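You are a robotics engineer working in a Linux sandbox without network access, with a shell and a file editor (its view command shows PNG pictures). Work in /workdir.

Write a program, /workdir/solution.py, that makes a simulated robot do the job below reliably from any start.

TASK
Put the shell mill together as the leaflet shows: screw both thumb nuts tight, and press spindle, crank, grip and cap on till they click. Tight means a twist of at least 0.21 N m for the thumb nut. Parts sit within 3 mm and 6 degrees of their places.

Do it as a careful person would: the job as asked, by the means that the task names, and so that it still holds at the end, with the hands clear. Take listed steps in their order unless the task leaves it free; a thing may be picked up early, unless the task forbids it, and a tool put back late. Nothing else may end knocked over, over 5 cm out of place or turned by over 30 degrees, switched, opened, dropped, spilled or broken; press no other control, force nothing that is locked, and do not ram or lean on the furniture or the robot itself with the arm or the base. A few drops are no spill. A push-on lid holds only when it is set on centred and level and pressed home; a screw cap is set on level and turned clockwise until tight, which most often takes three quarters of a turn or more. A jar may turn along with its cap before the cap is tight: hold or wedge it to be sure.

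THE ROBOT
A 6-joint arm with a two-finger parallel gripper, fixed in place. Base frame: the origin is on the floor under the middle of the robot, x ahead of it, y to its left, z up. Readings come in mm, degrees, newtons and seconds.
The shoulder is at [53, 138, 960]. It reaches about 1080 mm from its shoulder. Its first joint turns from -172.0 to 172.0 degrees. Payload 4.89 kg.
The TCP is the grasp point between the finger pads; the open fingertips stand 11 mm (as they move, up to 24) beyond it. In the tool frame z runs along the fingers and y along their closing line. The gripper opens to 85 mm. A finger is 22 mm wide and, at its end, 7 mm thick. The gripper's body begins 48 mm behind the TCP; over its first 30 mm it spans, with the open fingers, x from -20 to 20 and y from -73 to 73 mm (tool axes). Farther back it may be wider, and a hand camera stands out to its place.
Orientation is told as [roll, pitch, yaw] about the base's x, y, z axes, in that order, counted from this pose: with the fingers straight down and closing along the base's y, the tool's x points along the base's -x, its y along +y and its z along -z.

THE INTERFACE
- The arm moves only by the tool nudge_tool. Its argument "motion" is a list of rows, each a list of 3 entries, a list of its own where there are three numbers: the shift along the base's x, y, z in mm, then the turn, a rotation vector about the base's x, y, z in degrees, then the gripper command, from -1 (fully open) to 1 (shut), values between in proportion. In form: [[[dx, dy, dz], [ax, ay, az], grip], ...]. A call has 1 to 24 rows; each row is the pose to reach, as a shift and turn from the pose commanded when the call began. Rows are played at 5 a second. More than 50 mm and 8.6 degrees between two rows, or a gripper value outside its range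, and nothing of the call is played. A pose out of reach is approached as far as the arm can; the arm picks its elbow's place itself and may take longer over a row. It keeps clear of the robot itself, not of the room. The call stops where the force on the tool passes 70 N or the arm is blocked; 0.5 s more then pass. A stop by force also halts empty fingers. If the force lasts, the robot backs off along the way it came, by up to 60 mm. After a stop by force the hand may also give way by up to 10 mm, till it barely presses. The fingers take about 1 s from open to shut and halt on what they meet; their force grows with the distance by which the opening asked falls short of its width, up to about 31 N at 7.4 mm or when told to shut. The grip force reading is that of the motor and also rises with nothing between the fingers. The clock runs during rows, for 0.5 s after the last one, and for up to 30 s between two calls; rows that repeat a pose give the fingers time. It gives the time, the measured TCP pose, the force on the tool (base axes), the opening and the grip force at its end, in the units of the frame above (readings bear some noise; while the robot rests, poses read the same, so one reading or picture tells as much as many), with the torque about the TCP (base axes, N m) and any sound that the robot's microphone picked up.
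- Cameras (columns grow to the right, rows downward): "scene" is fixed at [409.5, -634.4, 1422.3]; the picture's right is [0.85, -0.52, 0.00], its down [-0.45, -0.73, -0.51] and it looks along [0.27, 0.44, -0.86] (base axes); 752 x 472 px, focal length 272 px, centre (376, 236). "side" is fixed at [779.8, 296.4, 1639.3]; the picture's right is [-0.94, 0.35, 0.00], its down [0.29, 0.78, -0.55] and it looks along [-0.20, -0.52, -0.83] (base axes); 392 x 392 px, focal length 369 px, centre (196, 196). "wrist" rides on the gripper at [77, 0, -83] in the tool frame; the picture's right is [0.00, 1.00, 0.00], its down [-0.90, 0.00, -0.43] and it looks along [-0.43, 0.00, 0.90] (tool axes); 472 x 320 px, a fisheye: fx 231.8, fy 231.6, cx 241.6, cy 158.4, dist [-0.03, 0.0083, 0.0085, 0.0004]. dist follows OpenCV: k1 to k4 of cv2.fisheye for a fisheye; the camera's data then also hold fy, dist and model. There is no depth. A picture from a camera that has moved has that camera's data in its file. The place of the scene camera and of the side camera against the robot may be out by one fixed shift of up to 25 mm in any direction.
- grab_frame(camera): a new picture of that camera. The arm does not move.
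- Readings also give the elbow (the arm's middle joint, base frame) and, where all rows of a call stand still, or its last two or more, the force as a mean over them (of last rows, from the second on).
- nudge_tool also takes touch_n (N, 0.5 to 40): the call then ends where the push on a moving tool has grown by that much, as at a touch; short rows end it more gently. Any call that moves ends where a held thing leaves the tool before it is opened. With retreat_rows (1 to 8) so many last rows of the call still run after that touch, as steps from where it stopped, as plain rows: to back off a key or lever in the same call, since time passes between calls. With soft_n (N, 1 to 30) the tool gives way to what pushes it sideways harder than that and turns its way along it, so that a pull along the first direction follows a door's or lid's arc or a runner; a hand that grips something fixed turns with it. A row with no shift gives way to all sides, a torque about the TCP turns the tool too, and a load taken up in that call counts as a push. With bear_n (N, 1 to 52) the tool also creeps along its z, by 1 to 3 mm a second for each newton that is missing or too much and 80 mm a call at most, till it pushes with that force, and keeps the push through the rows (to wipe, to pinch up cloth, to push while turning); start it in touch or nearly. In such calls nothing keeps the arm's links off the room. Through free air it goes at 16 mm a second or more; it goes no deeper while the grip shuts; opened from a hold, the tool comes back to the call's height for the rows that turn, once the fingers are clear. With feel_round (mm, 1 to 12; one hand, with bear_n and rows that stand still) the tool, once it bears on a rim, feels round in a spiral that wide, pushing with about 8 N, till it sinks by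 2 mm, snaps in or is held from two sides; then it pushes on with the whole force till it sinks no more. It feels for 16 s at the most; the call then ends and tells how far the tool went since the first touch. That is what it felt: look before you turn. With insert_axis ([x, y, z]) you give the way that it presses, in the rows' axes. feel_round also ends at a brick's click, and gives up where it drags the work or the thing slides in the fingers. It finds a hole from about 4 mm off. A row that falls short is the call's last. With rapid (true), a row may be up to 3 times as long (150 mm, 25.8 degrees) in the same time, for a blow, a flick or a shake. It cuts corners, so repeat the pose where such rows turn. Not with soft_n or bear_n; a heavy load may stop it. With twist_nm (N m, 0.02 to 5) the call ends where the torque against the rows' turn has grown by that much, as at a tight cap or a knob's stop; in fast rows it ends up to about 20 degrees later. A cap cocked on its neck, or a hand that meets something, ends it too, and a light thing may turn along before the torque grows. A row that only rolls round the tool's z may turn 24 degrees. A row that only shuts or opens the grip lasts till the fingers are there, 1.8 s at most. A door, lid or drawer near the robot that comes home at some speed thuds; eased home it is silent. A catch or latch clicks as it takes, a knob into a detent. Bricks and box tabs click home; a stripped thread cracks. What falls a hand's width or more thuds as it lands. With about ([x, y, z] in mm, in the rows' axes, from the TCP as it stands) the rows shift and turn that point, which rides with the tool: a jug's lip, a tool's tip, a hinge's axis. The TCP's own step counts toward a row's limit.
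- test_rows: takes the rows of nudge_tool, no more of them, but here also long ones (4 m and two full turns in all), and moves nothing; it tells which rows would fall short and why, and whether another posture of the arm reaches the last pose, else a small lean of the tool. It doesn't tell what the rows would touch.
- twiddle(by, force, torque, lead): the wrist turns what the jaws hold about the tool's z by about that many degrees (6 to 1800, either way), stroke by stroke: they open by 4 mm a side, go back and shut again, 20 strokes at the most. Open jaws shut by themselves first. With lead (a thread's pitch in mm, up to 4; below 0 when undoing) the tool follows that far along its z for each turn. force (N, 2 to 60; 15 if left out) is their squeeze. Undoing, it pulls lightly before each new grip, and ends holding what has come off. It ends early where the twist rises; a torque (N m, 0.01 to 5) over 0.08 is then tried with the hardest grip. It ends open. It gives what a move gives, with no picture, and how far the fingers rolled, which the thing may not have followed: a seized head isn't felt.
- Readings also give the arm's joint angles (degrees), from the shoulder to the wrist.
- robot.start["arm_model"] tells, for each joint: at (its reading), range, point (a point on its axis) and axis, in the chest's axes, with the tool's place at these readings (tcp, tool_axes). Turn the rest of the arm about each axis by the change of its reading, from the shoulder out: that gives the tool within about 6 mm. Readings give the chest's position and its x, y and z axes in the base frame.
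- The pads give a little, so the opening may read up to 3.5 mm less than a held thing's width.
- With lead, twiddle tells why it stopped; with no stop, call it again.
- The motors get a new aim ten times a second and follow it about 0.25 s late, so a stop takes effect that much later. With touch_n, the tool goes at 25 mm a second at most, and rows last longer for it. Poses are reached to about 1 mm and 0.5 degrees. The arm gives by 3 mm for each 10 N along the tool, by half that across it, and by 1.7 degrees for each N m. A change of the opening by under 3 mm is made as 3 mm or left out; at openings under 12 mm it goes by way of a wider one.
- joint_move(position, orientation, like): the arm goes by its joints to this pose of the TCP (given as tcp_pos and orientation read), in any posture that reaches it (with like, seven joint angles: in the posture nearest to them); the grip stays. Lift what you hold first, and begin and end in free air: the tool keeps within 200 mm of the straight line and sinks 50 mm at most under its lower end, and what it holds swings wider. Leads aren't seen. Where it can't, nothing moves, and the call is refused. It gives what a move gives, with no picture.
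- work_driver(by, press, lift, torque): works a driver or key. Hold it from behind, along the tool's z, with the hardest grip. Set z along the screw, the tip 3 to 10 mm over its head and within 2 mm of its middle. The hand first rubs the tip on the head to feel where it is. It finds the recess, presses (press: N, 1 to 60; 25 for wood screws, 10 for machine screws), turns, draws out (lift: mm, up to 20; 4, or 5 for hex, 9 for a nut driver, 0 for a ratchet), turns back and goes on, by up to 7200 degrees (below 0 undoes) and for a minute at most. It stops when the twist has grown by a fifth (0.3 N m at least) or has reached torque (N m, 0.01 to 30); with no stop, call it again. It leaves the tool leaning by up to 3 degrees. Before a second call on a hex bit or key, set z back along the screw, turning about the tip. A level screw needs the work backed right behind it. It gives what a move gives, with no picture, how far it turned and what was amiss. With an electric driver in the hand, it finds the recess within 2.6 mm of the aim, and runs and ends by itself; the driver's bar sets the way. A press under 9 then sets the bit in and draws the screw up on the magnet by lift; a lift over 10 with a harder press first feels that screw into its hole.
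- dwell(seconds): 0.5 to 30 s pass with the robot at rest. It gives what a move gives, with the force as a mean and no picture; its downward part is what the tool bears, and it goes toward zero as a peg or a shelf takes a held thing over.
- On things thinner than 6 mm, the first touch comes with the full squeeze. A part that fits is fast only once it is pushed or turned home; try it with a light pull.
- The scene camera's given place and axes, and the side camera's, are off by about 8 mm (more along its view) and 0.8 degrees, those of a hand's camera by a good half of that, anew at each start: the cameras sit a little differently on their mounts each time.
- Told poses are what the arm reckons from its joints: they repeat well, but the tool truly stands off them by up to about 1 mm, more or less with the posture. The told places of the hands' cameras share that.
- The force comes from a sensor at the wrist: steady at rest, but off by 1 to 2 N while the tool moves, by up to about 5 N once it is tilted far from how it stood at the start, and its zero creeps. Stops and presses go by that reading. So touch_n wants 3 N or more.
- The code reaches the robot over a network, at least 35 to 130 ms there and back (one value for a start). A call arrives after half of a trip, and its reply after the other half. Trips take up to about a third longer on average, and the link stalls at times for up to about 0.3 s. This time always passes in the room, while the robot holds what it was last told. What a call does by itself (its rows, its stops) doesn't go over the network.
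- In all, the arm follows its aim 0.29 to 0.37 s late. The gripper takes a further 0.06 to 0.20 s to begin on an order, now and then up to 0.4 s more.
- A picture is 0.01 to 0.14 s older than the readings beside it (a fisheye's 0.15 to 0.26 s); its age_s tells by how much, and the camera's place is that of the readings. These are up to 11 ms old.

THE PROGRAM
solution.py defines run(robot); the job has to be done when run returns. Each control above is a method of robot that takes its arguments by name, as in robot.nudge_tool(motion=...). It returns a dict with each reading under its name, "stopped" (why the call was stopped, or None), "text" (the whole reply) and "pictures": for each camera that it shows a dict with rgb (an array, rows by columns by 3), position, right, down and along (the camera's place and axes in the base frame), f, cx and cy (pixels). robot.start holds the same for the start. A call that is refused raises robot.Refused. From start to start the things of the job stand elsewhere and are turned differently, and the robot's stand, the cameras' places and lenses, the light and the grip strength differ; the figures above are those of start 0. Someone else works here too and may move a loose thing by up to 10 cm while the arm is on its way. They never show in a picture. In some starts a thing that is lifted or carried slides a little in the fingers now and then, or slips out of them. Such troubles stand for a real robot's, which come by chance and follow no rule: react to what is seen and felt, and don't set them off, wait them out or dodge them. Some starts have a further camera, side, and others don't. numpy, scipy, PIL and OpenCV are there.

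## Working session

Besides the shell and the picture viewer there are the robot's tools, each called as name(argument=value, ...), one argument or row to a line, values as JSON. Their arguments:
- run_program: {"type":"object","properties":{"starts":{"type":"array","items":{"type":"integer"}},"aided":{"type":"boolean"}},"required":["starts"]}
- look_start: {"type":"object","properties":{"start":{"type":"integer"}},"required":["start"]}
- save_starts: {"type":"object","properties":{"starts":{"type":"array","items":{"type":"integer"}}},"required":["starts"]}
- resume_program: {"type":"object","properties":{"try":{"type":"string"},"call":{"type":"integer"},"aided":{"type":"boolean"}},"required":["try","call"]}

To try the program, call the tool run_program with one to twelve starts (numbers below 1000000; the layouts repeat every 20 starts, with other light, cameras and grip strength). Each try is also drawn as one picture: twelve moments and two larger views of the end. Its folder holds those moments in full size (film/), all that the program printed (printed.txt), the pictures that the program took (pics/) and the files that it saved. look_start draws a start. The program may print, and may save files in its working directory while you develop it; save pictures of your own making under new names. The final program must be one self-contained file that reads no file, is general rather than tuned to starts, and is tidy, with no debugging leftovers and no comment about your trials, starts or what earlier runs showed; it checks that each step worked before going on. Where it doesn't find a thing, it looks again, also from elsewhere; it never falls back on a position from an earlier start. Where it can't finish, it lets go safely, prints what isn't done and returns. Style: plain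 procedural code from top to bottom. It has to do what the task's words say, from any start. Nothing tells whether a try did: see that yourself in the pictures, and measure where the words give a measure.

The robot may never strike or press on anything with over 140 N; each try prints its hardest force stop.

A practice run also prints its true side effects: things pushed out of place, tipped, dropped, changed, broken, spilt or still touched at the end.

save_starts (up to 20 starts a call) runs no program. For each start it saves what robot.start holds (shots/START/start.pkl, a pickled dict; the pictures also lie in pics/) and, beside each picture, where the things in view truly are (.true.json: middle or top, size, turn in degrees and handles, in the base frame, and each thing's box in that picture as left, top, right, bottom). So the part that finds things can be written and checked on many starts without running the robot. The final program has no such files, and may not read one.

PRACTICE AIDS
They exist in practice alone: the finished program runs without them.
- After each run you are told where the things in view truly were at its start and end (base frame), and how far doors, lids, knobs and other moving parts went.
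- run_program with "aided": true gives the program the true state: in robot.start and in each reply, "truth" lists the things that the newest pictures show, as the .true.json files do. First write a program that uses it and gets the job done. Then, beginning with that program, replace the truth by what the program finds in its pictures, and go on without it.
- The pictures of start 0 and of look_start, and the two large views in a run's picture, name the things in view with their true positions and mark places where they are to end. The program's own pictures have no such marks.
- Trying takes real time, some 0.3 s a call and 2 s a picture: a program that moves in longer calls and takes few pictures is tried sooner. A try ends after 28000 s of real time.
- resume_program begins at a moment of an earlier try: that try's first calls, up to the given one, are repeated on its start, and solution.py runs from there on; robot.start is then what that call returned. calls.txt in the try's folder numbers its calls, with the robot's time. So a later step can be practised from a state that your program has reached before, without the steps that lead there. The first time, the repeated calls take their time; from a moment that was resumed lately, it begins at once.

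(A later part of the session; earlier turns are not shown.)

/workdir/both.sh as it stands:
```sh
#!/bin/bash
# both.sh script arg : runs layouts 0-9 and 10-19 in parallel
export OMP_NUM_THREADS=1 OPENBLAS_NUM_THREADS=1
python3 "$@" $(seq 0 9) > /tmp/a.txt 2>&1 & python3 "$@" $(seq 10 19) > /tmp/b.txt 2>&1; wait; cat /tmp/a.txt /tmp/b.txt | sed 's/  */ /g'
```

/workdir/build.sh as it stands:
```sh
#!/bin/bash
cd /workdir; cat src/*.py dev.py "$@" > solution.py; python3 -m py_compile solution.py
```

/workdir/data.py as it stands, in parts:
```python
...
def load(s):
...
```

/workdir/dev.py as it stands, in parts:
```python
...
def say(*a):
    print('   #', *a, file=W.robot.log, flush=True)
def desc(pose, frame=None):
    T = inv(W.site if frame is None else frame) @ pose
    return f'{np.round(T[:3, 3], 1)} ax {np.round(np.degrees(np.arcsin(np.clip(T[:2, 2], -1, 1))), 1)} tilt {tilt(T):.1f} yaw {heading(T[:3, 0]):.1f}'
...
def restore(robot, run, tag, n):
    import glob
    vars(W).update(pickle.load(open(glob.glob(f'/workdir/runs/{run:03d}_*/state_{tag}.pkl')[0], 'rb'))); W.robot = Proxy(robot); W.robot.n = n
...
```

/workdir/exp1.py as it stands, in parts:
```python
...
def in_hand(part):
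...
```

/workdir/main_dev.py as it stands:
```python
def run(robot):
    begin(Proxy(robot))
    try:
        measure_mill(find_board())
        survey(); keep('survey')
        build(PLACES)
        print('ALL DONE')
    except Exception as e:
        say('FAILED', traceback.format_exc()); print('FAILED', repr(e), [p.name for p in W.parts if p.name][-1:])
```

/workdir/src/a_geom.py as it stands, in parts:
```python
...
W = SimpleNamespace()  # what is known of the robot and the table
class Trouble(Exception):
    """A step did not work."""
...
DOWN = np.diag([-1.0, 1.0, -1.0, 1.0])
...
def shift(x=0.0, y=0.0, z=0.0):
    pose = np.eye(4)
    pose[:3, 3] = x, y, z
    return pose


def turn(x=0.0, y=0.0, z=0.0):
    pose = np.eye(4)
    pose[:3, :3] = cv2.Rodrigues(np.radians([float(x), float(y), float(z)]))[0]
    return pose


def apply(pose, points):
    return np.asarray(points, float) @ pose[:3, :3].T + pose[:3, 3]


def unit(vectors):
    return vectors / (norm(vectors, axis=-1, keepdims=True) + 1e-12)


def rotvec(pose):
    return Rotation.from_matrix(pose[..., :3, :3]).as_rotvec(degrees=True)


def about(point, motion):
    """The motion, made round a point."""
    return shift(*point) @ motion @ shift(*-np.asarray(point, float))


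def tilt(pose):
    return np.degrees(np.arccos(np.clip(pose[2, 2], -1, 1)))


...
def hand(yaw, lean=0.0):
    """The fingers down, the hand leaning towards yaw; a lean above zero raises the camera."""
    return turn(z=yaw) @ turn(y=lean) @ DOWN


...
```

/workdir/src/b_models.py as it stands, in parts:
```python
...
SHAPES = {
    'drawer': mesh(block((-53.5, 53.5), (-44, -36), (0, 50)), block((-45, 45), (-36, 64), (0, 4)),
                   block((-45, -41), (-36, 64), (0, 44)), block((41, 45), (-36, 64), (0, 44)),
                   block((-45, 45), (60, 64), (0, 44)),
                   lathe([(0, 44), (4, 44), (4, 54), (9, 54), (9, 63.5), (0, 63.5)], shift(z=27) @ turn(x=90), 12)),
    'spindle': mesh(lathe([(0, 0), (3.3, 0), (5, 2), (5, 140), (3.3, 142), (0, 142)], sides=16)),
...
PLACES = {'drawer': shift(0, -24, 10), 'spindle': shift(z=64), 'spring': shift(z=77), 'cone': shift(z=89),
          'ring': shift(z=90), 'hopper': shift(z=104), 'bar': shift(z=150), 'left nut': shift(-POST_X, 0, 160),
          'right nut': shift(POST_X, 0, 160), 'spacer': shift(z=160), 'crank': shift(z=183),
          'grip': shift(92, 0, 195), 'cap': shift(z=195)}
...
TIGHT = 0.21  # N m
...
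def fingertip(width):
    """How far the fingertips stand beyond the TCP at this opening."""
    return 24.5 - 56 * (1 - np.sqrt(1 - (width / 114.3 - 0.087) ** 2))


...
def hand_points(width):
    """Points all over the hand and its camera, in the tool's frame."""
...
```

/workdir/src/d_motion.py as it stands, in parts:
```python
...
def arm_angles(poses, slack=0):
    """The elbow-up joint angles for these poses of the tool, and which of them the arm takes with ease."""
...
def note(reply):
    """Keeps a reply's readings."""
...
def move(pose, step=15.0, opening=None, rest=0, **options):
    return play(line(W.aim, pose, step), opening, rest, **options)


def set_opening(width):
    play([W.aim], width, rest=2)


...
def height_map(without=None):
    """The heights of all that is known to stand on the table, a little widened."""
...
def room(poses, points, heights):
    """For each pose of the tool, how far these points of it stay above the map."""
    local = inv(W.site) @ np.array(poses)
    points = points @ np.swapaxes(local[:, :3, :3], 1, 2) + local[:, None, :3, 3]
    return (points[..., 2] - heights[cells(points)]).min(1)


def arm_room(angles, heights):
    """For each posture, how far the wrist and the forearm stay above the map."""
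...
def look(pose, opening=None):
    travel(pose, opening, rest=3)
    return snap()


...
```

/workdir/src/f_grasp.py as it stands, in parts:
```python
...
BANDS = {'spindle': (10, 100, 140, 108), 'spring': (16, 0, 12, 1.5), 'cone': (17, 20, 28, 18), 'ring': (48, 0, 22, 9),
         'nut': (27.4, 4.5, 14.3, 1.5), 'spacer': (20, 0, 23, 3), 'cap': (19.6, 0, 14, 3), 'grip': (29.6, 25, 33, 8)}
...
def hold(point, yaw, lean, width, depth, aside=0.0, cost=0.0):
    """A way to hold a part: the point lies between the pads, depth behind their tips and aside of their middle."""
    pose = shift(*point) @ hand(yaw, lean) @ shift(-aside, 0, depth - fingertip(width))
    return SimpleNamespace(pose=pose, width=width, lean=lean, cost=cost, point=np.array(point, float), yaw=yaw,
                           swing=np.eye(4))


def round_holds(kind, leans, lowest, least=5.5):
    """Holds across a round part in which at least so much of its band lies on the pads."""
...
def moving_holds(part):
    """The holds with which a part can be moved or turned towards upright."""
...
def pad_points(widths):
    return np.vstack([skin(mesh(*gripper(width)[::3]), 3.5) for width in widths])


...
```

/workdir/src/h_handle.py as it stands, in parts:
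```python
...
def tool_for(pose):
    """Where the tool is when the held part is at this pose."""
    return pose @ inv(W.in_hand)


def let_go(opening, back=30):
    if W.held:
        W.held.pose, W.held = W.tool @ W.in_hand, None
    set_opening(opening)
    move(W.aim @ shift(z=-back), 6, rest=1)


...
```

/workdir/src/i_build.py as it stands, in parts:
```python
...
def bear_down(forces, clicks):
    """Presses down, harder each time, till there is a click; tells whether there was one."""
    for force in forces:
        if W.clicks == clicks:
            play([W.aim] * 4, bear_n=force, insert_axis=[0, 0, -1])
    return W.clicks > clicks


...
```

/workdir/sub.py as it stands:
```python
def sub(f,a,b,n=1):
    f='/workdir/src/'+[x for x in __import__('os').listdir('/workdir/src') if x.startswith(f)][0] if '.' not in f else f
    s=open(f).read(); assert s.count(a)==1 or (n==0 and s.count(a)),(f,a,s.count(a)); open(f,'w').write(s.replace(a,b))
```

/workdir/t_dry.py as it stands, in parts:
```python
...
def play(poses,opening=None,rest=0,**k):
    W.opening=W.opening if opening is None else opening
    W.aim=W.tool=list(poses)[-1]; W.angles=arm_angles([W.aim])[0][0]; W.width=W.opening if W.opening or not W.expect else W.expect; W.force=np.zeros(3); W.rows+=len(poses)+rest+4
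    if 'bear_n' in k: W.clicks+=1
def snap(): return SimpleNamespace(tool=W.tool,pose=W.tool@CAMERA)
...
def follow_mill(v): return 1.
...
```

```bash
cd /workdir && python3 - <<'EOF'
from sub import sub
sub('f_',"""    pose = shift(*point) @ hand(yaw, lean) @ shift(-aside, 0, depth - fingertip(width))
    return SimpleNamespace(pose=pose, width=width, lean=lean, cost=cost, point=np.array(point, float), yaw=yaw,
                           swing=np.eye(4))
""","""    pose = shift(*point) @ hand(yaw, lean) @ shift(-aside, 0, depth - fingertip(width))
    return SimpleNamespace(pose=pose, width=width, cost=cost, point=np.array(point, float), yaw=yaw, swing=swing)
""")
sub('f_','''def hold(point, yaw, lean, width, depth, aside=0.0, cost=0.0):
    """A way to hold a part: the point lies between the pads, depth behind their tips and aside of their middle."""
''','''def hold(point, yaw, lean, width, depth, aside=0.0, cost=0.0, swing=np.eye(4)):
    """A way to hold a part: the point lies between the pads, depth behind their tips and aside of their middle.

    swing leads from the part's frame as it lies to its frame once it is held.
    """
''')
sub('f_',"""            holds += [hold(one.point, yaw, lean, width, depth, aside, cost) for yaw in range(0, 360, 15)]
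""","""            holds += [hold(one.point, yaw, lean, width, depth, aside, cost, end) for yaw in range(0, 360, 15) for end in ends]
""")
sub('f_',"""    band, holds = np.c_[np.zeros((40, 2)), np.linspace(low, high, 40)], []
""","""    band, holds = np.c_[np.zeros((40, 2)), np.linspace(low, high, 40)], []
    ends = [np.eye(4)] + [about(SHAPES[kind].middle, turn(x=180))] * (kind in EITHER_WAY_UP)
""")
sub('f_',"""        leans = [0] + [side * lean for lean in (20, 35, 48, 65, 80, 95, 115, 135) for side in (1, -1)]
        return round_holds(part.kind, leans, 1.5, 2.5)
""","""        return round_holds(part.kind, (0, 20, -20, 35, -35, 48, 65, 80, -48, -65, 95, -80, 115, -95, 135, -115), 1.5, 2.5)
""")
sub('f_',"""        grasp.pose = about(grasp.point, turn(x=side + askew)) @ grasp.pose
""","""        grasp.pose = about(grasp.point, turn(x=side)) @ grasp.pose
""")
sub('f_',"part.pose @ np.array([grasp.pose for grasp in holds])","part.pose @ np.array([grasp.swing @ grasp.pose for grasp in holds])")
sub('h_',"part.kind, part.pose @ grasp.pose\n","part.kind, part.pose @ grasp.swing @ grasp.pose\n")
sub('h_',"grasp.yaw, grasp.lean,","grasp.yaw, round(180 - tilt(grasp.pose)),")
sub('b_',"TIGHT = 0.21","EITHER_WAY_UP = ('spring', 'spacer', 'bar')\nTIGHT = 0.21")
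sub('e_u',"if kind in ('spring', 'spacer', 'bar') and pose","if kind in EITHER_WAY_UP and pose")
EOF
cat > t_x.py <<'EOF'
from t_dry import *
vars(W).update(pickle.load(open(f'v/world13.pkl','rb'))); W.held=None
for p in W.parts: print(p.kind,desc(p.pose))
W.parts=[p for p in W.parts if p.name or p.kind in('crank','grip','cap')]
part=[p for p in W.parts if p.kind=='crank'][0]; h=height_map(part)
for g in moving_holds(part)[:30]:
    P=np.array([part.pose@g.swing@g.pose]); whole=hand_points(17); a,e=arm_angles(P)
    print(g.point,g.yaw,round(180-tilt(P[0])),room(P,pad_points((9,17)),h),room(P,whole[whole[:,2]<2],h),a,e,arm_room(a,h))
EOF
python3 t_x.py | cut -c1-170
```

```text
mill [-0.  0.  0.] ax [ 0. -0.] tilt 0.0 yaw 0.0
drawer [-260.  -100.3    0.1] ax [ 0. -0.] tilt 0.0 yaw 0.0
hopper [223.3  63.3   0.1] ax [ 0. -0.] tilt 0.0 yaw 0.1
bar [174.7 -65.5   0. ] ax [ 0. -0.] tilt 0.0 yaw 0.0
crank [ 138.1 -150.3   15.9] ax [-31.1 -40.5] tilt 123.9 yaw -35.8
nut [300.8 -63.    0. ] ax [ 0. -0.] tilt 0.0 yaw 8.2
nut [338.7  52.8  -0. ] ax [ 0. -0.] tilt 0.0 yaw 9.6
holder [-140.5   40.9    0. ] ax [ 0. -0.] tilt 0.0 yaw 0.2
spindle [-140.3   41.2    0. ] ax [ 0.1 -0.3] tilt 0.3 yaw 0.2
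grip [352.3  -1.2   0.7] ax [  8.2 -76.4] tilt 79.2 yaw -147.1
spacer [ 356.7 -105.9  -10. ] ax [ 0. -0.] tilt 0.0 yaw 4.7
cap [-359.4  -47.3  -10. ] ax [ 0. -0.] tilt 0.0 yaw 19.0
ring [-295.5   60.6   -0. ] ax [ 0. -0.] tilt 0.0 yaw 0.2
cone [-122.4 -174.8    0.1] ax [ 0. -0.] tilt 0.0 yaw 10.9
spring [-348.7   63.6  -10. ] ax [ 0. -0.] tilt 0.0 yaw 9.7
[46.   0.   4.5] 0 34 [2.] [26.42] [[-90.27  46.11 167.14 246.44  81.45  84.18]] [False] [90.41]
[46.   0.   4.5] 0 34 [3.46] [27.66] [[-90.34  45.8  167.34 246.33  81.41  84.11]] [False] [91.65]
[46.   0.   4.5] 0 34 [4.7] [28.9] [[-90.42  45.49 167.54 246.2   81.37  84.05]] [False] [92.89]
[46.   0.   4.5] 0 42 [0.25] [21.96] [[-91.6   71.29 167.45 279.83  79.85  84.41]] [False] [76.11]
[46.   0.   4.5] 0 42 [1.36] [23.07] [[-91.71  71.59 167.71 280.37  79.78  84.33]] [False] [77.22]
[46.   0.   4.5] 0 42 [2.48] [24.19] [[-91.81  71.9  167.96 280.92  79.71  84.25]] [False] [78.33]
[46.   0.   4.5] 0 26 [4.13] [27.61] [[-89.14  25.22 163.84 214.36  82.82  84.08]] [False] [102.03]
[46.   0.   4.5] 0 26 [5.48] [30.48] [[-89.19  24.62 163.96 213.87  82.8   84.03]] [False] [103.37]
[46.   0.   4.5] 0 26 [6.82] [31.83] [[-89.24  24.02 164.07 213.38  82.78  83.98]] [False] [104.72]
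[46.   0.   4.5] 0 50 [-1.52] [17.45] [[-93.14  89.54 164.63 303.15  78.    84.86]] [False] [48.1]
[46.   0.   4.5] 0 50 [-0.56] [18.42] [[-93.3   90.15 164.85 303.97  77.88  84.76]] [False] [49.09]
[46.   0.   4.5] 0 50 [0.62] [19.38] [[-93.46  90.78 165.08 304.8   77.76  84.65]] [False] [50.07]
[46.   0.   4.5] 0 18 [6.16] [30.42] [[-88.17  13.7  158.93 190.03  84.    84.06]] [False] [110.73]
[46.   0.   4.5] 0 18 [7.59] [31.85] [[-88.21  13.15 158.98 189.51  83.99  84.03]] [False] [112.15]
[46.   0.   4.5] 0 18 [9.01] [33.27] [[-88.25  12.59 159.02 188.99  83.98  83.99]] [False] [113.57]
[46.   0.   4.5] 180 34 [2.] [26.42] [[-90.29  46.06 167.13 246.38  81.44 -95.84]] [False] [90.46]
[46.   0.   4.5] 180 34 [3.46] [27.66] [[-90.36  45.75 167.33 246.26  81.4  -95.9 ]] [False] [91.7]
[46.   0.   4.5] 180 34 [4.7] [28.9] [[-90.43  45.43 167.54 246.14  81.36 -95.96]] [False] [92.94]
[46.   0.   4.5] 180 42 [0.25] [21.96] [[-91.62  71.24 167.46 279.78  79.84 -95.6 ]] [False] [76.16]
[46.   0.   4.5] 180 42 [1.36] [23.07] [[-91.72  71.54 167.71 280.32  79.77 -95.68]] [False] [77.27]
[46.   0.   4.5] 180 42 [2.48] [24.19] [[-91.83  71.85 167.96 280.87  79.69 -95.76]] [False] [78.39]
[46.   0.   4.5] 180 26 [4.13] [27.61] [[-89.15  25.19 163.83 214.31  82.82 -95.94]] [False] [102.06]
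[46.   0.   4.5] 180 26 [5.48] [30.48] [[-89.2   24.59 163.95 213.83  82.8  -95.98]] [False] [103.41]
[46.   0.   4.5] 180 26 [6.82] [31.83] [[-89.26  23.99 164.06 213.34  82.77 -96.03]] [False] [104.75]
[46.   0.   4.5] 180 50 [-1.52] [17.45] [[-93.17  89.51 164.64 303.14  77.99 -95.15]] [False] [48.18]
[46.   0.   4.5] 180 50 [-0.56] [18.42] [[-93.33  90.12 164.86 303.95  77.87 -95.26]] [False] [49.17]
[46.   0.   4.5] 180 50 [0.62] [19.38] [[-93.49  90.76 165.09 304.79  77.74 -95.37]] [False] [50.16]
[46.   0.   4.5] 180 18 [6.16] [30.42] [[-88.18  13.7  158.92 190.01  84.   -95.95]] [False] [110.75]
[46.   0.   4.5] 180 18 [7.59] [31.85] [[-88.22  13.14 158.96 189.49  83.99 -95.98]] [False] [112.17]
[46.   0.   4.5] 180 18 [9.01] [33.27] [[-88.26  12.58 159.   188.96  83.98 -96.02]] [False] [113.6]
```

```bash
cd /workdir && python3 - <<'EOF'
from sub import sub
sub('f_',"""    for (rank, x), end, askew, contact in product(enumerate(places), (0, 180), (0, 8, -8, 16, -16), (6.5, 5, 3.5)):
        grasp = hold((x, 0, thick / 2), end, 0, width, contact - deep / 2, cost=1.5 * (rank + 6.5 - contact) + abs(askew) / 4)
""","""    for (rank, x), end, lean, askew, contact in product(enumerate(places), (0, 180), (0, 20, -20, 35), range(-27, 28, 9), (6.5, 5, 3.5)):
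        cost = 1.5 * (rank + 6.5 - contact) + (askew / 9) ** 2 + abs(lean) / 4
        depth = (contact - deep / 2) * np.cos(np.radians(lean)) - 5 * abs(np.sin(np.radians(lean)))
        grasp = hold((x, 0, thick / 2), end, lean, width, depth, cost=cost)
""")
sub('h_',"""    swings = [turn(y=angle) if part.kind in BANDS else turn(x=angle) for angle in range(-75, 76, 3)]
    ways = [np.eye(4)] + [swing @ DOWN @ W.in_hand for swing in swings]
""","""    axis = unit(W.in_hand[1, :3] * [1, 1, 0]) if part.kind in BANDS else np.array([1, 0, 0])
    ways = [turn(*axis * angle) for angle in sorted(range(-180, 180, 3), key=abs)]
""")
sub('h_',"for way in sorted(ways, key=tilt):","for way in ways:")
EOF
./both.sh t_dry.py v | grep -v '^$' | grep -v "take drawer\|take grip\|set down .*tilt 0.0\|take crank .46. 0. 4.5. \(0\|180\) 90 hand tilt . \|crank.*tilt 42.0" | cut -c1-150
```

```text
0 23s rows 3100
 take bar [30. 0. 10.] 0 0 hand tilt 15 38 0.5
1 26s rows 3339
 take nut [0. 0. 9.4] 60 20 hand tilt 13 43.4 11.6
 take spacer [ 0. 0. 11.5] 180 80 hand tilt 12 36 12.5
 set down spacer [211.4 -3. 2.1] ax [-12. 0.] tilt 12.0 yaw 180.0 hand tilt 68
2 18s rows 3074
 take ring [ 0. 0. 11.] 90 36 hand tilt 36 64 16.2
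3 25s rows 3252
 take nut [0. 0. 9.4] 180 20 hand tilt 20 43.4 2.6
 take nut [0. 0. 9.4] 165 65 hand tilt 7 43.4 10.7
 take spacer [ 0. 0. 11.5] 0 35 hand tilt 54 36 13.8
 set down grip [ 226.8 -130. 1.2] ax [-5.2 -3. ] tilt 6.0 yaw -150.0 hand tilt 74
4 16s rows 3242
5 17s rows 3050
 take nut [0. 0. 9.4] 345 20 hand tilt 34 43.4 5.9
6 17s rows 3062
 take crank [46. 0. 4.5] 0 90 hand tilt 20 25 0.0
7 14s rows 3138
 take bar [-48. 0. 5.] 0 0 hand tilt 20 38 8.5
8 21s rows 3286
 take spacer [ 0. 0. 11.5] 15 20 hand tilt 20 36 5.6
9 12s rows 2797
 take bar [30. 0. 10.] 0 0 hand tilt 14 38 0.5
 take nut [0. 0. 9.4] 165 20 hand tilt 20 43.4 3.2
 take spacer [ 0. 0. 11.5] 0 35 hand tilt 53 36 16.2
10 18s rows 3071
 take ring [ 0. 0. 11.] 105 36 hand tilt 36 64 16.2
 take spacer [ 0. 0. 11.5] 15 48 hand tilt 43 36 17.9
11 15s rows 2890
12 12s rows 2777
13 19s rows 3103
 take spacer [ 0. 0. 11.5] 0 20 hand tilt 20 36 5.6
 take crank [32. 0. 4.5] 180 90 hand tilt 22 25 10.5
 set down crank [203.9 -45.9 9. ] ax [-40.1 21.8] tilt 48.0 yaw -120.0 hand tilt 46
14 14s rows 2999
 take nut [0. 0. 9.4] 15 0 hand tilt 54 43.4 3.2
15 14s rows 2921
 take nut [0. 0. 9.4] 345 20 hand tilt 31 43.4 4.3
16 15s rows 3098
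 set down spring [-258.7 15.1 5.7] ax [ 37.8 -20.7] tilt 45.0 yaw -30.0 hand tilt 20
17 17s rows 3240
 take nut [0. 0. 9.4] 165 35 hand tilt 15 43.4 5.9
 take spacer [ 0. 0. 11.5] 345 48 hand tilt 41 36 16.4
 take cap [0. 0. 7.] 180 80 hand tilt 14 35.6 11.3
 set down cap [-195.1 -83. 5. ] ax [30. -0.] tilt 30.0 yaw -0.0 hand tilt 50
18 20s rows 3264
 take nut [0. 0. 9.4] 345 35 hand tilt 20 43.4 7.4
 take nut [0. 0. 9.4] 180 65 hand tilt 24 43.4 9.8
 set down nut [258.3 -16.7 2. ] ax [ -8.9 -15.5] tilt 18.0 yaw -120.0 hand tilt 47
19 13s rows 2970
```

```bash
cd /workdir && python3 - <<'EOF'
from sub import sub
sub('h_',"""        if np.any(apply(tool_for(way), fingers)[:, 2] < np.where(fingers[:, 2] < 2, 5, 0.5)):
""","""        if tilt(tool_for(way)) < 112 or np.any(apply(tool_for(way), fingers)[:, 2] < np.where(fingers[:, 2] < 2, 5, 0.5)):
""")
sub('i_','''    """Presses down, harder each time, till there is a click; tells whether there was one."""
    for force in forces:
        if W.clicks == clicks:
            play([W.aim] * 4, bear_n=force, insert_axis=[0, 0, -1])
    return W.clicks > clicks
''','''    """Presses down, harder each time, till there has been a click, and then once more; tells whether there was one."""
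    for force in forces:
        clicked = W.clicks > clicks
        play([W.aim] * 4, bear_n=force, insert_axis=[0, 0, -1])
        if clicked:
            break
    return W.clicks > clicks
''')
sub('i_','''        if W.clicks > clicks:
            return
        goal = W.mill @ PLACES[name] @ shift(z=top + fingertip(opening)) @ hand(90)
        view = look(shift(z=22) @ goal, opening)
        follow_mill([view])
        goal = W.mill @ PLACES[name] @ shift(z=top + fingertip(opening)) @ hand(90)
''','''        follow_mill([look(shift(z=22) @ W.mill @ on_top, opening)])
        goal = W.mill @ on_top
''')
sub('i_','''    for _ in range(2):
        follow_mill([look(shift(z=22)''','''    on_top = PLACES[name] @ shift(z=top + fingertip(opening)) @ hand(90)
    for _ in range(2):
        follow_mill([look(shift(z=22)''')
sub('i_','''    if W.clicks == clicks:
        raise Trouble(f'the {name} did not click')
''','''        if W.clicks > clicks:
            return
    raise Trouble(f'the {name} did not click')
''')
sub('i_',"bear_down((18, 24, 30, 36, 42), clicks)","bear_down((22, 28, 34, 40), clicks)")
sub('i_','''        slack = np.array(W.reply['torque'])
        stopped = play([W.aim @ turn(z=angle) for angle in np.arange(0.5, 12, 0.5)], twist_nm=TIGHT + 0.02)
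        say('tight', name, round(height, 1), W.width, stopped, slack, W.reply['torque'])
        gripped = abs(W.width - grasp.width) < 4
        let_go(grasp.width + 12)
        if gripped and stopped and height < 3.5:
''','''        gripped, twist = abs(W.width - grasp.width) < 4, twist_held()
        say('tight', name, round(height, 1), W.width, twist)
        let_go(grasp.width + 12)
        if gripped and twist > TIGHT and height < 4:
''')
sub('i_','''def tighten(name, height):''','''def twist_held():
    """Turns the gripped nut on in small steps; gives the greatest twist that it stood against."""
    slack, twists, start = W.reply['torque'][2], [], W.aim
    for angle in np.arange(0.4, 12, 0.4):
        play([start @ turn(z=angle)] * 2)
        twists.append(W.reply['torque'][2] - slack)
        say('twist', round(angle, 1), rotvec(inv(start) @ W.tool), round(twists[-1], 2))
        if twists[-1] > TIGHT + 0.04:
            break
    play([start])
    return max(twists)


def tighten(name, height):''')
EOF
./build.sh main_dev.py
```

```text
(no output)
```

run_program(
  starts=[1,7,13,17,18,2],
  aided=true,
)

```text
start 1: the program ran to its end; ended at 824 s after 337 calls; force stops 0; side effects: none; picture: runs/022_start1/film.png
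truly, at the start (base frame, mm): mill drawer middle [661.0, -111.0, 772.0], turned -23.0 degrees; coil spring middle [378.0, -187.0, 756.0], turned 75.0 degrees; cone burr middle [438.0, -174.0, 764.0], turned -63.0 degrees; ring burr middle [496.0, -55.0, 761.0], turned -95.0 degrees; red hopper middle [298.0, -576.0, 773.0], turned 70.0 degrees; bridge bar middle [240.0, -474.0, 755.0], turned -135.0 degrees; blue spacer middle [158.0, -661.0, 749.0], turned 132.0 degrees; mill spindle middle [537.0, -325.0, 821.0], turned -135.0 degrees; thumb nut middle [144.0, -634.0, 747.0], turned 51.0 degrees; thumb nut middle [188.0, -557.0, 757.0], turned -152.0 degrees; crank arm middle [156.0, -373.0, 756.0], turned -86.0 degrees; crank grip middle [110.0, -568.0, 764.0], turned 140.0 degrees; spindle cap middle [360.0, -282.0, 758.0], turned 74.0 degrees; mill box middle [410.0, -396.0, 839.0], turned -135.0 degrees; shell mill leaflet middle [607.0, -591.0, 873.0], turned -138.0 degrees; white board middle [375.0, -361.0, 759.0], turned -135.0 degrees
truly, at the end (base frame, mm): mill drawer middle [393.0, -379.0, 785.0], turned -135.0 degrees; coil spring middle [410.0, -397.0, 833.0], turned 111.0 degrees; cone burr middle [410.0, -396.0, 853.0], turned -67.0 degrees; ring burr middle [411.0, -396.0, 851.0], turned 58.0 degrees; red hopper middle [410.0, -395.0, 878.0], turned 13.0 degrees; bridge bar middle [411.0, -395.0, 906.0], turned 44.0 degrees; blue spacer middle [158.0, -661.0, 749.0], turned 132.0 degrees; mill spindle middle [410.0, -396.0, 886.0], turned -135.0 degrees; thumb nut middle [144.0, -634.0, 747.0], turned 51.0 degrees; thumb nut middle [447.0, -359.0, 916.0], turned -19.0 degrees; crank arm middle [155.0, -372.0, 756.0], turned -85.0 degrees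; crank grip middle [111.0, -566.0, 764.0], turned 97.0 degrees; spindle cap middle [474.0, -236.0, 758.0], turned 88.0 degrees; mill box middle [410.0, -396.0, 839.0], turned -135.0 degrees; white board middle [375.0, -361.0, 759.0], turned -135.0 degrees; shell mill leaflet middle [607.0, -591.0, 873.0], turned -138.0 degrees
FAILED Trouble('the left nut is not tight') ['spring']

start 7: the program ran to its end; ended at 1060 s after 394 calls; force stops 0; side effects: none; picture: runs/022_start7/film.png
truly, at the start (base frame, mm): mill drawer middle [671.0, -39.0, 775.0], turned -20.0 degrees; coil spring middle [794.0, -207.0, 756.0], turned -147.0 degrees; cone burr middle [756.0, -173.0, 764.0], turned -56.0 degrees; ring burr middle [513.0, -131.0, 761.0], turned 132.0 degrees; red hopper middle [424.0, -488.0, 773.0], turned -135.0 degrees; bridge bar middle [321.0, -659.0, 751.0], turned -40.0 degrees; blue spacer middle [242.0, -479.0, 762.0], turned -115.0 degrees; mill spindle middle [643.0, -290.0, 821.0], turned -135.0 degrees; thumb nut middle [368.0, -574.0, 757.0], turned -5.0 degrees; thumb nut middle [344.0, -519.0, 757.0], turned 117.0 degrees; crank arm middle [310.0, -405.0, 761.0], turned 30.0 degrees; crank grip middle [146.0, -455.0, 760.0], turned 99.0 degrees; spindle cap middle [727.0, -205.0, 758.0], turned 40.0 degrees; mill box middle [516.0, -361.0, 839.0], turned -135.0 degrees; straining cloth middle [260.0, -828.0, 760.0], its own corners [[277.0, -764.0, 741.0], [195.0, -824.0, 741.0], [221.0, -900.0, 741.0], [370.0, -802.0, 741.0]], 29% lying open
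truly, at the end (base frame, mm): mill drawer middle [500.0, -343.0, 785.0], turned -135.0 degrees; coil spring middle [515.0, -361.0, 833.0], turned 62.0 degrees; cone burr middle [516.0, -361.0, 853.0], turned -146.0 degrees; ring burr middle [516.0, -360.0, 851.0], turned 113.0 degrees; red hopper middle [516.0, -359.0, 878.0], turned 153.0 degrees; bridge bar middle [516.0, -360.0, 906.0], turned -136.0 degrees; blue spacer middle [242.0, -479.0, 762.0], turned -115.0 degrees; mill spindle middle [516.0, -361.0, 886.0], turned -135.0 degrees; thumb nut middle [553.0, -324.0, 916.0], turned 140.0 degrees; thumb nut middle [479.0, -397.0, 919.0], turned 113.0 degrees; crank arm middle [310.0, -405.0, 761.0], turned 30.0 degrees; crank grip middle [146.0, -455.0, 760.0], turned 100.0 degrees; spindle cap middle [727.0, -205.0, 758.0], turned 40.0 degrees; mill box middle [516.0, -361.0, 839.0], turned -135.0 degrees; white board middle [481.0, -325.0, 759.0], turned -135.0 degrees; shell mill leaflet middle [776.0, -471.0, 873.0], turned -130.0 degrees
FAILED Trouble('the right nut is not tight') ['spring']

start 13: the program ran to its end; ended at 849 s after 343 calls; force stops 0; side effects: none; picture: runs/022_start13/film.png
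truly, at the start (base frame, mm): mill drawer middle [593.0, -70.0, 775.0], turned -135.0 degrees; coil spring middle [772.0, -123.0, 746.0], turned 129.0 degrees; cone burr middle [443.0, -115.0, 764.0], turned 85.0 degrees; ring burr middle [733.0, -158.0, 761.0], turned -19.0 degrees; red hopper middle [368.0, -528.0, 773.0], turned -43.0 degrees; bridge bar middle [311.0, -403.0, 755.0], turned -135.0 degrees; blue spacer middle [154.0, -503.0, 752.0], turned -49.0 degrees; mill spindle middle [608.0, -255.0, 821.0], turned -135.0 degrees; thumb nut middle [224.0, -494.0, 757.0], turned 105.0 degrees; thumb nut middle [279.0, -603.0, 757.0], turned -53.0 degrees; crank arm middle [231.0, -313.0, 754.0], turned -171.0 degrees; crank grip middle [216.0, -563.0, 754.0], turned -81.0 degrees; spindle cap middle [701.0, -37.0, 749.0], turned -57.0 degrees; mill box middle [481.0, -325.0, 839.0], turned -135.0 degrees; white board middle [445.0, -290.0, 759.0], turned -135.0 degrees; shell mill leaflet middle [692.0, -455.0, 873.0], turned -130.0 degrees
truly, at the end (base frame, mm): mill drawer middle [463.0, -309.0, 785.0], turned -135.0 degrees; coil spring middle [481.0, -326.0, 833.0], turned 18.0 degrees; cone burr middle [481.0, -326.0, 853.0], turned 68.0 degrees; ring burr middle [480.0, -326.0, 851.0], turned -35.0 degrees; red hopper middle [481.0, -326.0, 878.0], turned -104.0 degrees; bridge bar middle [481.0, -325.0, 906.0], turned -136.0 degrees; blue spacer middle [154.0, -503.0, 752.0], turned -49.0 degrees; mill spindle middle [481.0, -325.0, 886.0], turned -136.0 degrees; thumb nut middle [518.0, -289.0, 916.0], turned -157.0 degrees; thumb nut middle [279.0, -603.0, 757.0], turned -54.0 degrees; crank arm middle [230.0, -312.0, 754.0], turned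 -172.0 degrees; crank grip middle [216.0, -563.0, 754.0], turned -81.0 degrees; spindle cap middle [701.0, -37.0, 749.0], turned -57.0 degrees; mill box middle [481.0, -325.0, 839.0], turned -135.0 degrees; white board middle [446.0, -290.0, 759.0], turned -135.0 degrees; shell mill leaflet middle [692.0, -455.0, 873.0], turned -130.0 degrees
FAILED Trouble('the left nut is not tight') ['ring']

start 17: the program ran to its end; ended at 819 s after 336 calls; force stops 0; side effects: none; picture: runs/022_start17/film.png
truly, at the start (base frame, mm): mill drawer middle [781.0, -25.0, 775.0], turned -56.0 degrees; coil spring middle [856.0, -96.0, 756.0], turned -167.0 degrees; cone burr middle [560.0, -133.0, 764.0], turned -105.0 degrees; ring burr middle [542.0, -216.0, 761.0], turned -23.0 degrees; red hopper middle [530.0, -453.0, 773.0], turned -135.0 degrees; bridge bar middle [427.0, -546.0, 755.0], turned -57.0 degrees; blue spacer middle [386.0, -599.0, 749.0], turned -46.0 degrees; mill spindle middle [750.0, -255.0, 821.0], turned -135.0 degrees; thumb nut middle [499.0, -537.0, 757.0], turned -179.0 degrees; thumb nut middle [329.0, -339.0, 752.0], turned -64.0 degrees; crank arm middle [256.0, -446.0, 756.0], turned -98.0 degrees; crank grip middle [322.0, -534.0, 754.0], turned -165.0 degrees; spindle cap middle [920.0, -231.0, 750.0], turned -113.0 degrees; mill box middle [622.0, -325.0, 839.0], turned -135.0 degrees; white board middle [587.0, -290.0, 759.0], turned -135.0 degrees
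truly, at the end (base frame, mm): mill drawer middle [606.0, -308.0, 785.0], turned -135.0 degrees; cone burr middle [622.0, -325.0, 853.0], turned -112.0 degrees; ring burr middle [622.0, -325.0, 851.0], turned -34.0 degrees; red hopper middle [622.0, -324.0, 878.0], turned 146.0 degrees; bridge bar middle [623.0, -325.0, 906.0], turned -136.0 degrees; blue spacer middle [386.0, -599.0, 749.0], turned -46.0 degrees; mill spindle middle [622.0, -325.0, 886.0], turned -149.0 degrees; thumb nut middle [659.0, -288.0, 916.0], turned -136.0 degrees; thumb nut middle [329.0, -338.0, 751.0], turned -66.0 degrees; crank arm middle [254.0, -448.0, 756.0], turned -97.0 degrees; crank grip middle [322.0, -534.0, 754.0], turned -165.0 degrees; spindle cap middle [920.0, -231.0, 750.0], turned -113.0 degrees; mill box middle [622.0, -325.0, 839.0], turned -135.0 degrees; white board middle [587.0, -290.0, 759.0], turned -135.0 degrees; shell mill leaflet middle [786.0, -501.0, 873.0], turned -129.0 degrees
FAILED Trouble('the left nut is not tight') ['spring']

start 18: the program ran to its end; ended at 773 s after 325 calls; force stops 0; side effects: none; picture: runs/022_start18/film.png
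truly, at the start (base frame, mm): mill drawer middle [645.0, 34.0, 775.0], turned -155.0 degrees; coil spring middle [538.0, -98.0, 756.0], turned -9.0 degrees; cone burr middle [771.0, -110.0, 764.0], turned -119.0 degrees; ring burr middle [814.0, -164.0, 751.0], turned -162.0 degrees; red hopper middle [408.0, -466.0, 773.0], turned 6.0 degrees; bridge bar middle [346.0, -330.0, 755.0], turned 101.0 degrees; blue spacer middle [209.0, -453.0, 762.0], turned -19.0 degrees; mill spindle middle [643.0, -219.0, 821.0], turned -135.0 degrees; thumb nut middle [150.0, -415.0, 752.0], turned -109.0 degrees; thumb nut middle [242.0, -515.0, 754.0], turned -30.0 degrees; crank arm middle [238.0, -337.0, 759.0], turned 136.0 degrees; crank grip middle [329.0, -549.0, 764.0], turned -97.0 degrees; spindle cap middle [792.0, -55.0, 749.0], turned -164.0 degrees
truly, at the end (base frame, mm): mill drawer middle [499.0, -273.0, 785.0], turned -135.0 degrees; coil spring middle [517.0, -290.0, 833.0], turned -13.0 degrees; cone burr middle [516.0, -290.0, 853.0], turned -86.0 degrees; ring burr middle [516.0, -290.0, 851.0], turned 28.0 degrees; red hopper middle [516.0, -290.0, 878.0], turned -56.0 degrees; bridge bar middle [517.0, -289.0, 906.0], turned -134.0 degrees; blue spacer middle [209.0, -453.0, 762.0], turned -19.0 degrees; mill spindle middle [516.0, -290.0, 886.0], turned -149.0 degrees; thumb nut middle [553.0, -253.0, 916.0], turned 122.0 degrees; thumb nut middle [242.0, -515.0, 754.0], turned -30.0 degrees; crank arm middle [238.0, -337.0, 759.0], turned 136.0 degrees; crank grip middle [329.0, -549.0, 764.0], turned -97.0 degrees; spindle cap middle [792.0, -55.0, 749.0], turned -164.0 degrees; mill box middle [516.0, -290.0, 839.0], turned -135.0 degrees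; white board middle [481.0, -255.0, 759.0], turned -135.0 degrees; shell mill leaflet middle [699.0, -490.0, 873.0], turned -146.0 degrees
FAILED Trouble('the left nut is not tight') ['spring']

start 2: the program ran to its end; ended at 876 s after 364 calls; force stops 0; side effects: none; picture: runs/022_start2/film.png
truly, at the start (base frame, mm): mill drawer middle [699.0, -251.0, 775.0], turned -136.0 degrees; coil spring middle [801.0, -396.0, 746.0], turned -24.0 degrees; cone burr middle [532.0, -253.0, 764.0], turned 67.0 degrees; ring burr middle [441.0, -321.0, 761.0], turned 127.0 degrees; red hopper middle [443.0, -680.0, 773.0], turned 35.0 degrees; bridge bar middle [245.0, -708.0, 755.0], turned 128.0 degrees; blue spacer middle [341.0, -642.0, 762.0], turned -58.0 degrees; mill spindle middle [643.0, -431.0, 821.0], turned -135.0 degrees; thumb nut middle [388.0, -612.0, 757.0], turned 100.0 degrees; thumb nut middle [318.0, -782.0, 757.0], turned -59.0 degrees; crank arm middle [287.0, -494.0, 761.0], turned -100.0 degrees; crank grip middle [178.0, -590.0, 764.0], turned -13.0 degrees; spindle cap middle [842.0, -274.0, 749.0], turned -41.0 degrees
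truly, at the end (base frame, mm): mill drawer middle [499.0, -485.0, 785.0], turned -135.0 degrees; coil spring middle [516.0, -501.0, 833.0], turned -153.0 degrees; cone burr middle [516.0, -502.0, 853.0], turned 68.0 degrees; ring burr middle [516.0, -502.0, 851.0], turned 147.0 degrees; red hopper middle [518.0, -501.0, 878.0], turned 33.0 degrees; bridge bar middle [517.0, -502.0, 906.0], turned 45.0 degrees; blue spacer middle [341.0, -642.0, 762.0], turned -58.0 degrees; mill spindle middle [516.0, -502.0, 886.0], turned -135.0 degrees; thumb nut middle [388.0, -612.0, 757.0], turned 100.0 degrees; thumb nut middle [553.0, -465.0, 917.0], turned 139.0 degrees; crank arm middle [287.0, -494.0, 761.0], turned -100.0 degrees; crank grip middle [178.0, -590.0, 764.0], turned -13.0 degrees; spindle cap middle [842.0, -274.0, 749.0], turned -41.0 degrees; mill box middle [516.0, -502.0, 839.0], turned -135.0 degrees; white board middle [481.0, -467.0, 759.0], turned -135.0 degrees; shell mill leaflet middle [720.0, -672.0, 873.0], turned -138.0 degrees
FAILED Trouble('the left nut is not tight') ['ring']
```

```bash
cd /workdir; for s in 1 7; do grep -h "twiddle\|# tight\|# on .* nut" runs/022_start$s/log.txt | grep -v KEEP | sed "s/  */ /g; s/{.*}//" | cut -c1-230;  done; grep -h -B1 "# twist" runs/022_start1/log.txt | head -64 | sed "s/  */ /g; s/nudge_tool 2 {}//" | paste - - | cut -c1-170
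```

```text
 # on left nut 7.8
228 twiddle 0  t 549.0 p [-53. 0.4 191.8] F [ 0.1 0.1 -0.2] T [0.02, 0.0, 0.02] w 42.0 0.0 fingers rolled: 970.0 | strokes: 6
229 twiddle 0  t 614.4 p [-52.6 0.5 189.5] F [-0.3 0.6 0.2] T [0.01, 0.08, 0.01] w 42.0 0.0 fingers rolled: 900.0 | strokes: 6
230 twiddle 0  t 663.8 p [-52.8 0.4 188.6] F [-0.1 0.4 0. ] T [0.02, 0.03, 0.0] w 42.4 0.0 fingers rolled: 406.0 | strokes: 5 | stopped: the twist at the wrist rose to the torque asked for
 # tight left nut 2.4 26.8 0.18000000000000002
267 twiddle 0  t 724.9 p [-53.5 0.5 188.6] F [-0. 0.4 0.2] T [0.02, 0.04, 0.0] w 41.2 0.0 fingers rolled: 8.0 | strokes: 2 | stopped: the twist at the wrist rose to the torque asked for
 # tight left nut 2.3 27.2 0.18
304 twiddle 0  t 784.2 p [-52.9 0.4 188.5] F [-0.1 0.1 -0.1] T [0.0, 0.03, 0.0] w 42.0 0.1 fingers rolled: 13.0 | strokes: 2 | stopped: the twist at the wrist rose to the torque asked for
 # tight left nut 2.2 28.1 0.16
 # on left nut 6.2
226 twiddle 0  t 559.7 p [-51.3 0.8 188.5] F [-0.4 -0.2 -0. ] T [-0.06, 0.03, 0.0] w 40.8 0.0 fingers rolled: 960.0 | strokes: 6
227 twiddle 0  t 625.6 p [-51.3 0.6 185.4] F [-0.1 -0.1 0.1] T [-0.02, 0.02, 0.0] w 40.8 0.1 fingers rolled: 900.0 | strokes: 6
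228 twiddle 0  t 675.4 p [-50.9 1.1 184.3] F [-0.1 -0.6 0.5] T [-0.06, -0.03, -0.01] w 41.2 0.1 fingers rolled: 437.0 | strokes: 5 | stopped: the twist at the wrist rose to the torque asked for
 # tight left nut -1.9 26.8 0.24
 # on right nut 7.7
286 twiddle 0  t 829.6 p [ 52.5 0.5 191.4] F [-0.3 -0.7 0.8] T [-0.09, -0.04, 0.0] w 41.5 0.1 fingers rolled: 1150.0 | strokes: 7
287 twiddle 0  t 900.5 p [ 52.7 0.6 190.4] F [-0.2 -0.5 0.4] T [-0.07, -0.03, 0.01] w 42.0 0.1 fingers rolled: 353.0 | strokes: 7 | stopped: the twist at the wrist rose to the torque asked for
 # tight right nut 4.2 26.8 0.1
324 twiddle 0  t 961.8 p [ 52.9 0.8 190.4] F [-0.4 -0.1 0.3] T [-0.04, 0.04, 0.01] w 42.0 0.0 fingers rolled: 16.0 | strokes: 2 | stopped: the twist at the wrist rose to the torque asked for
 # tight right nut 4.2 26.8 0.11
361 twiddle 0  t 1020.3 p [ 52.6 0.7 190.8] F [ 0.5 -0.4 0.3] T [0.01, -0.08, 0.01] w 41.2 0.1 fingers rolled: 0.0 | strokes: 2 | stopped: the twist at the wrist rose to the torque asked for
 # tight right nut 4.5 26.8 0.12
232  t 666.7 p [-52.7 0.4 188.6] F [-0.1 0.2 0.4] T [0.0, 0.0, -0.01] w 27.2 31.9 	 # twist 0.4 [ 0. -0. 0.] 0.0
233  t 667.9 p [-52.7 0.4 188.6] F [0.1 0.4 0.2] T [0.03, 0.02, 0.09] w 27.2 31.7 	 # twist 0.8 [-0. 0. 0.3] 0.1
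234  t 669.0 p [-52.7 0.4 188.6] F [0.4 0.5 0.2] T [0.04, 0.08, 0.12] w 27.2 31.7 	 # twist 1.2 [-0.01 0. 0.7 ] 0.13
235  t 670.2 p [-52.7 0.4 188.6] F [-0.5 0.2 0.1] T [-0.05, 0.07, 0.14] w 27.2 32.1 	 # twist 1.6 [-0.02 0. 1. ] 0.15
236  t 671.4 p [-52.7 0.4 188.6] F [-0.2 0.2 0. ] T [-0.02, 0.05, 0.14] w 27.2 31.8 	 # twist 2.0 [-0.02 0.01 1.5 ] 0.15
237  t 672.5 p [-52.7 0.4 188.6] F [0.1 0.3 0.2] T [0.01, 0.03, 0.14] w 27.2 31.3 	 # twist 2.4 [-0.03 0.01 1.9 ] 0.15
238  t 673.6 p [-52.7 0.4 188.6] F [-0. 0.3 0.1] T [-0.03, 0.09, 0.16] w 27.2 31.7 	 # twist 2.8 [-0.04 0.01 2.3 ] 0.17
239  t 674.8 p [-52.7 0.4 188.6] F [0.4 0.3 0.3] T [0.06, 0.03, 0.14] w 27.2 32.2 	 # twist 3.2 [-0.04 0.01 2.7 ] 0.15
240  t 676.0 p [-52.7 0.4 188.6] F [0.1 0.6 0. ] T [0.04, 0.07, 0.12] w 27.2 32.2 	 # twist 3.6 [-0.05 0.01 3. ] 0.13
241  t 677.1 p [-52.7 0.4 188.6] F [0.4 0.3 0.2] T [0.05, 0.05, 0.14] w 27.2 31.6 	 # twist 4.0 [-0.05 0.01 3.4 ] 0.15
242  t 678.3 p [-52.7 0.4 188.6] F [ 0.1 0.5 -0.1] T [0.06, 0.04, 0.16] w 27.2 32.1 	 # twist 4.4 [-0.06 0.01 3.9 ] 0.17
243  t 679.4 p [-52.7 0.4 188.6] F [0.1 0.4 0.2] T [0.03, -0.01, 0.16] w 27.2 31.9 	 # twist 4.8 [-0.07 0.02 4.3 ] 0.17
244  t 680.6 p [-52.7 0.4 188.5] F [-0. 0.4 -0.1] T [0.01, 0.06, 0.13] w 27.2 32.1 	 # twist 5.2 [-0.08 0.12 4.6 ] 0.14
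245  t 681.8 p [-52.7 0.4 188.5] F [0.1 0.5 0. ] T [0.05, 0.01, 0.15] w 27.2 31.5 	 # twist 5.6 [-0.08 0.12 5.1 ] 0.16
246  t 682.9 p [-52.7 0.4 188.5] F [ 0.1 0.5 -0.1] T [0.04, 0.04, 0.13] w 27.2 31.2 	 # twist 6.0 [-0.09 0.12 5.4 ] 0.14
247  t 684.1 p [-52.7 0.4 188.5] F [-0.1 0.4 0.1] T [0.03, 0.05, 0.14] w 27.2 31.5 	 # twist 6.4 [-0.1 0.12 5.8 ] 0.15
248  t 685.2 p [-52.7 0.4 188.5] F [0.4 0.1 0. ] T [0.06, 0.01, 0.15] w 27.2 31.6 	 # twist 6.8 [-0.1 0.12 6.3 ] 0.16
249  t 686.4 p [-52.7 0.4 188.5] F [-0.1 0.4 0. ] T [0.01, 0.06, 0.13] w 27.2 32.2 	 # twist 7.2 [-0.11 0.12 6.6 ] 0.14
250  t 687.5 p [-52.8 0.4 188.5] F [-0.3 -0.4 -0. ] T [0.02, 0.01, 0.17] w 26.8 32.3 	 # twist 7.6 [-0.1 -0.17 7.1 ] 0.18
251  t 688.7 p [-52.8 0.4 188.5] F [-0.3 0.1 0. ] T [0.04, 0.0, 0.13] w 26.8 31.9 	 # twist 8.0 [-0. -0.17 7.5 ] 0.14
252  t 689.9 p [-52.8 0.4 188.5] F [-0. 0.3 0.1] T [0.03, 0.04, 0.12] w 26.8 32.0 	 # twist 8.4 [-0.11 -0.17 7.8 ] 0.13
253  t 691.0 p [-52.8 0.4 188.5] F [-0. 0.3 0.1] T [0.02, 0.05, 0.14] w 26.8 31.8 	 # twist 8.8 [-0.12 -0.17 8.3 ] 0.15
254  t 692.2 p [-52.8 0.4 188.5] F [-0.2 0.2 0. ] T [-0.03, 0.06, 0.14] w 26.8 31.8 	 # twist 9.2 [-0.12 -0.17 8.8 ] 0.15
255  t 693.3 p [-52.8 0.4 188.5] F [0.3 0.4 0. ] T [0.05, 0.04, 0.12] w 26.8 31.5 	 # twist 9.6 [-0.13 -0.17 9.1 ] 0.13
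256  t 694.5 p [-52.8 0.4 188.5] F [-0.4 0.6 0. ] T [0.0, 0.1, 0.14] w 26.8 31.7 	 # twist 10.0 [-0.13 -0.17 9.5 ] 0.15
257  t 695.7 p [-52.8 0.4 188.5] F [-0.1 0.4 0.1] T [0.05, 0.0, 0.13] w 26.8 31.4 	 # twist 10.4 [-0.14 -0.16 9.9 ] 0.14
258  t 696.8 p [-52.8 0.4 188.5] F [0.1 0.3 0.2] T [0.05, 0.02, 0.13] w 26.8 31.6 	 # twist 10.8 [-0.14 -0.16 10.3 ] 0.14
259  t 698.0 p [-52.8 0.4 188.5] F [-0. 0.3 0.1] T [0.09, -0.02, 0.11] w 26.8 31.7 	 # twist 11.2 [-0.15 -0.16 10.7 ] 0.12
260  t 699.1 p [-52.8 0.4 188.5] F [0.5 0.2 0. ] T [0.05, 0.01, 0.13] w 26.8 31.9 	 # twist 11.6 [-0.15 -0.16 11.1 ] 0.14
--	269  t 728.0 p [-53.5 0.5 188.6] F [-0.4 0.8 0.4] T [0.11, 0.02, 0.0] w 27.2 31.7 
 # twist 0.4 [ 0.1 -0. 0. ] 0.02	270  t 729.2 p [-53.5 0.5 188.6] F [0.3 0.6 0.1] T [0.02, 0.06, 0.05] w 27.2 31.3 
 # twist 0.8 [0.1 0. 0.4] 0.07	271  t 730.4 p [-53.5 0.5 188.6] F [-0.4 0.6 0.1] T [0.01, 0.05, 0.09] w 27.2 32.3 
```

```bash
cd /workdir && cat > exp_nut.py <<'EOF'
def tr(tag):
    snap(); say(tag, [(t['name'][:9], np.round(apply(inv(W.site), t['centre']), 0).tolist(), t['tilt'], t['yaw']) for t in W.robot.truth if t['name'] in ('thumb nut', 'mill box', 'bridge bar', 'red hopper')])
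def run(robot):
    restore(robot, 21, 'left_nut', 243)
    note(robot.start); W.aim = W.tool; W.opening = W.width; W.held = None
    tr('begin'); home = W.aim
    def regrip():
        set_opening(41); move(home, rest=1); set_opening(0); return W.aim
    s = regrip(); tr('gripped')
    for a in np.arange(1, 11, 1.0): play([s @ turn(z=a)] * 2)
    tr('slow 10')
    s = regrip()
    play([s @ turn(z=a) for a in np.arange(0.5, 12, 0.5)]); tr('medium 12'); play([W.aim] * 3); play([W.aim] * 10)
    for lim in (0.15, 0.23, 0.3, 0.4):
        s = regrip(); play([s @ turn(z=a) for a in np.arange(0.5, 12, 0.5)], twist_nm=lim); tr(f'limit {lim}')
    s = regrip(); set_opening(41)
    note(W.robot.twiddle(by=360, force=25, torque=0.26, lead=1.25)); W.aim = W.tool; W.opening = W.width; tr('twiddle .26')
    note(W.robot.twiddle(by=360, force=25, torque=0.4, lead=1.25)); W.aim = W.tool; W.opening = W.width; tr('twiddle .4')
    s = regrip()
    for a in np.arange(1, 11, 1.0): play([s @ turn(z=-a)] * 2)
    tr('undo slow 10')
EOF
sed -i 's#glob.glob(f./workdir/runs/{run:03d}_\*/state_{tag}.pkl.)\[0\]#glob.glob(f"/workdir/runs/{run:03d}_*/state_{tag}.pkl" if isinstance(run, int) else f"/workdir/runs/{run}/state_{tag}.pkl")[0]#' dev.py; sed -i "s/restore(robot, 21,/restore(robot, '021_start12',/" exp_nut.py; ./build.sh exp_nut.py; grep -n "^24[1-5]" runs/021_start12/calls.txt | cut -c1-150; grep -n "def restore" -A2 dev.py; python3 - <<'EOF'
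import cv2,glob
print(glob.glob('/workdir/v/*leaf*'))
EOF
```

```text
241:241 681.9 s nudge_tool
242:242 749.0 s twiddle
243:243 822.2 s twiddle
244:244 824.1 s nudge_tool
245:245 825.3 s nudge_tool
32:def restore(robot, run, tag, n):
33-    import glob
34-    vars(W).update(pickle.load(open(glob.glob(f"/workdir/runs/{run:03d}_*/state_{tag}.pkl" if isinstance(run, int) else f"/workdir/runs/{run}/state_{tag}.pkl")[0], 'rb'))); W.robot = Proxy(robot); W.robot.n = n
[]
```

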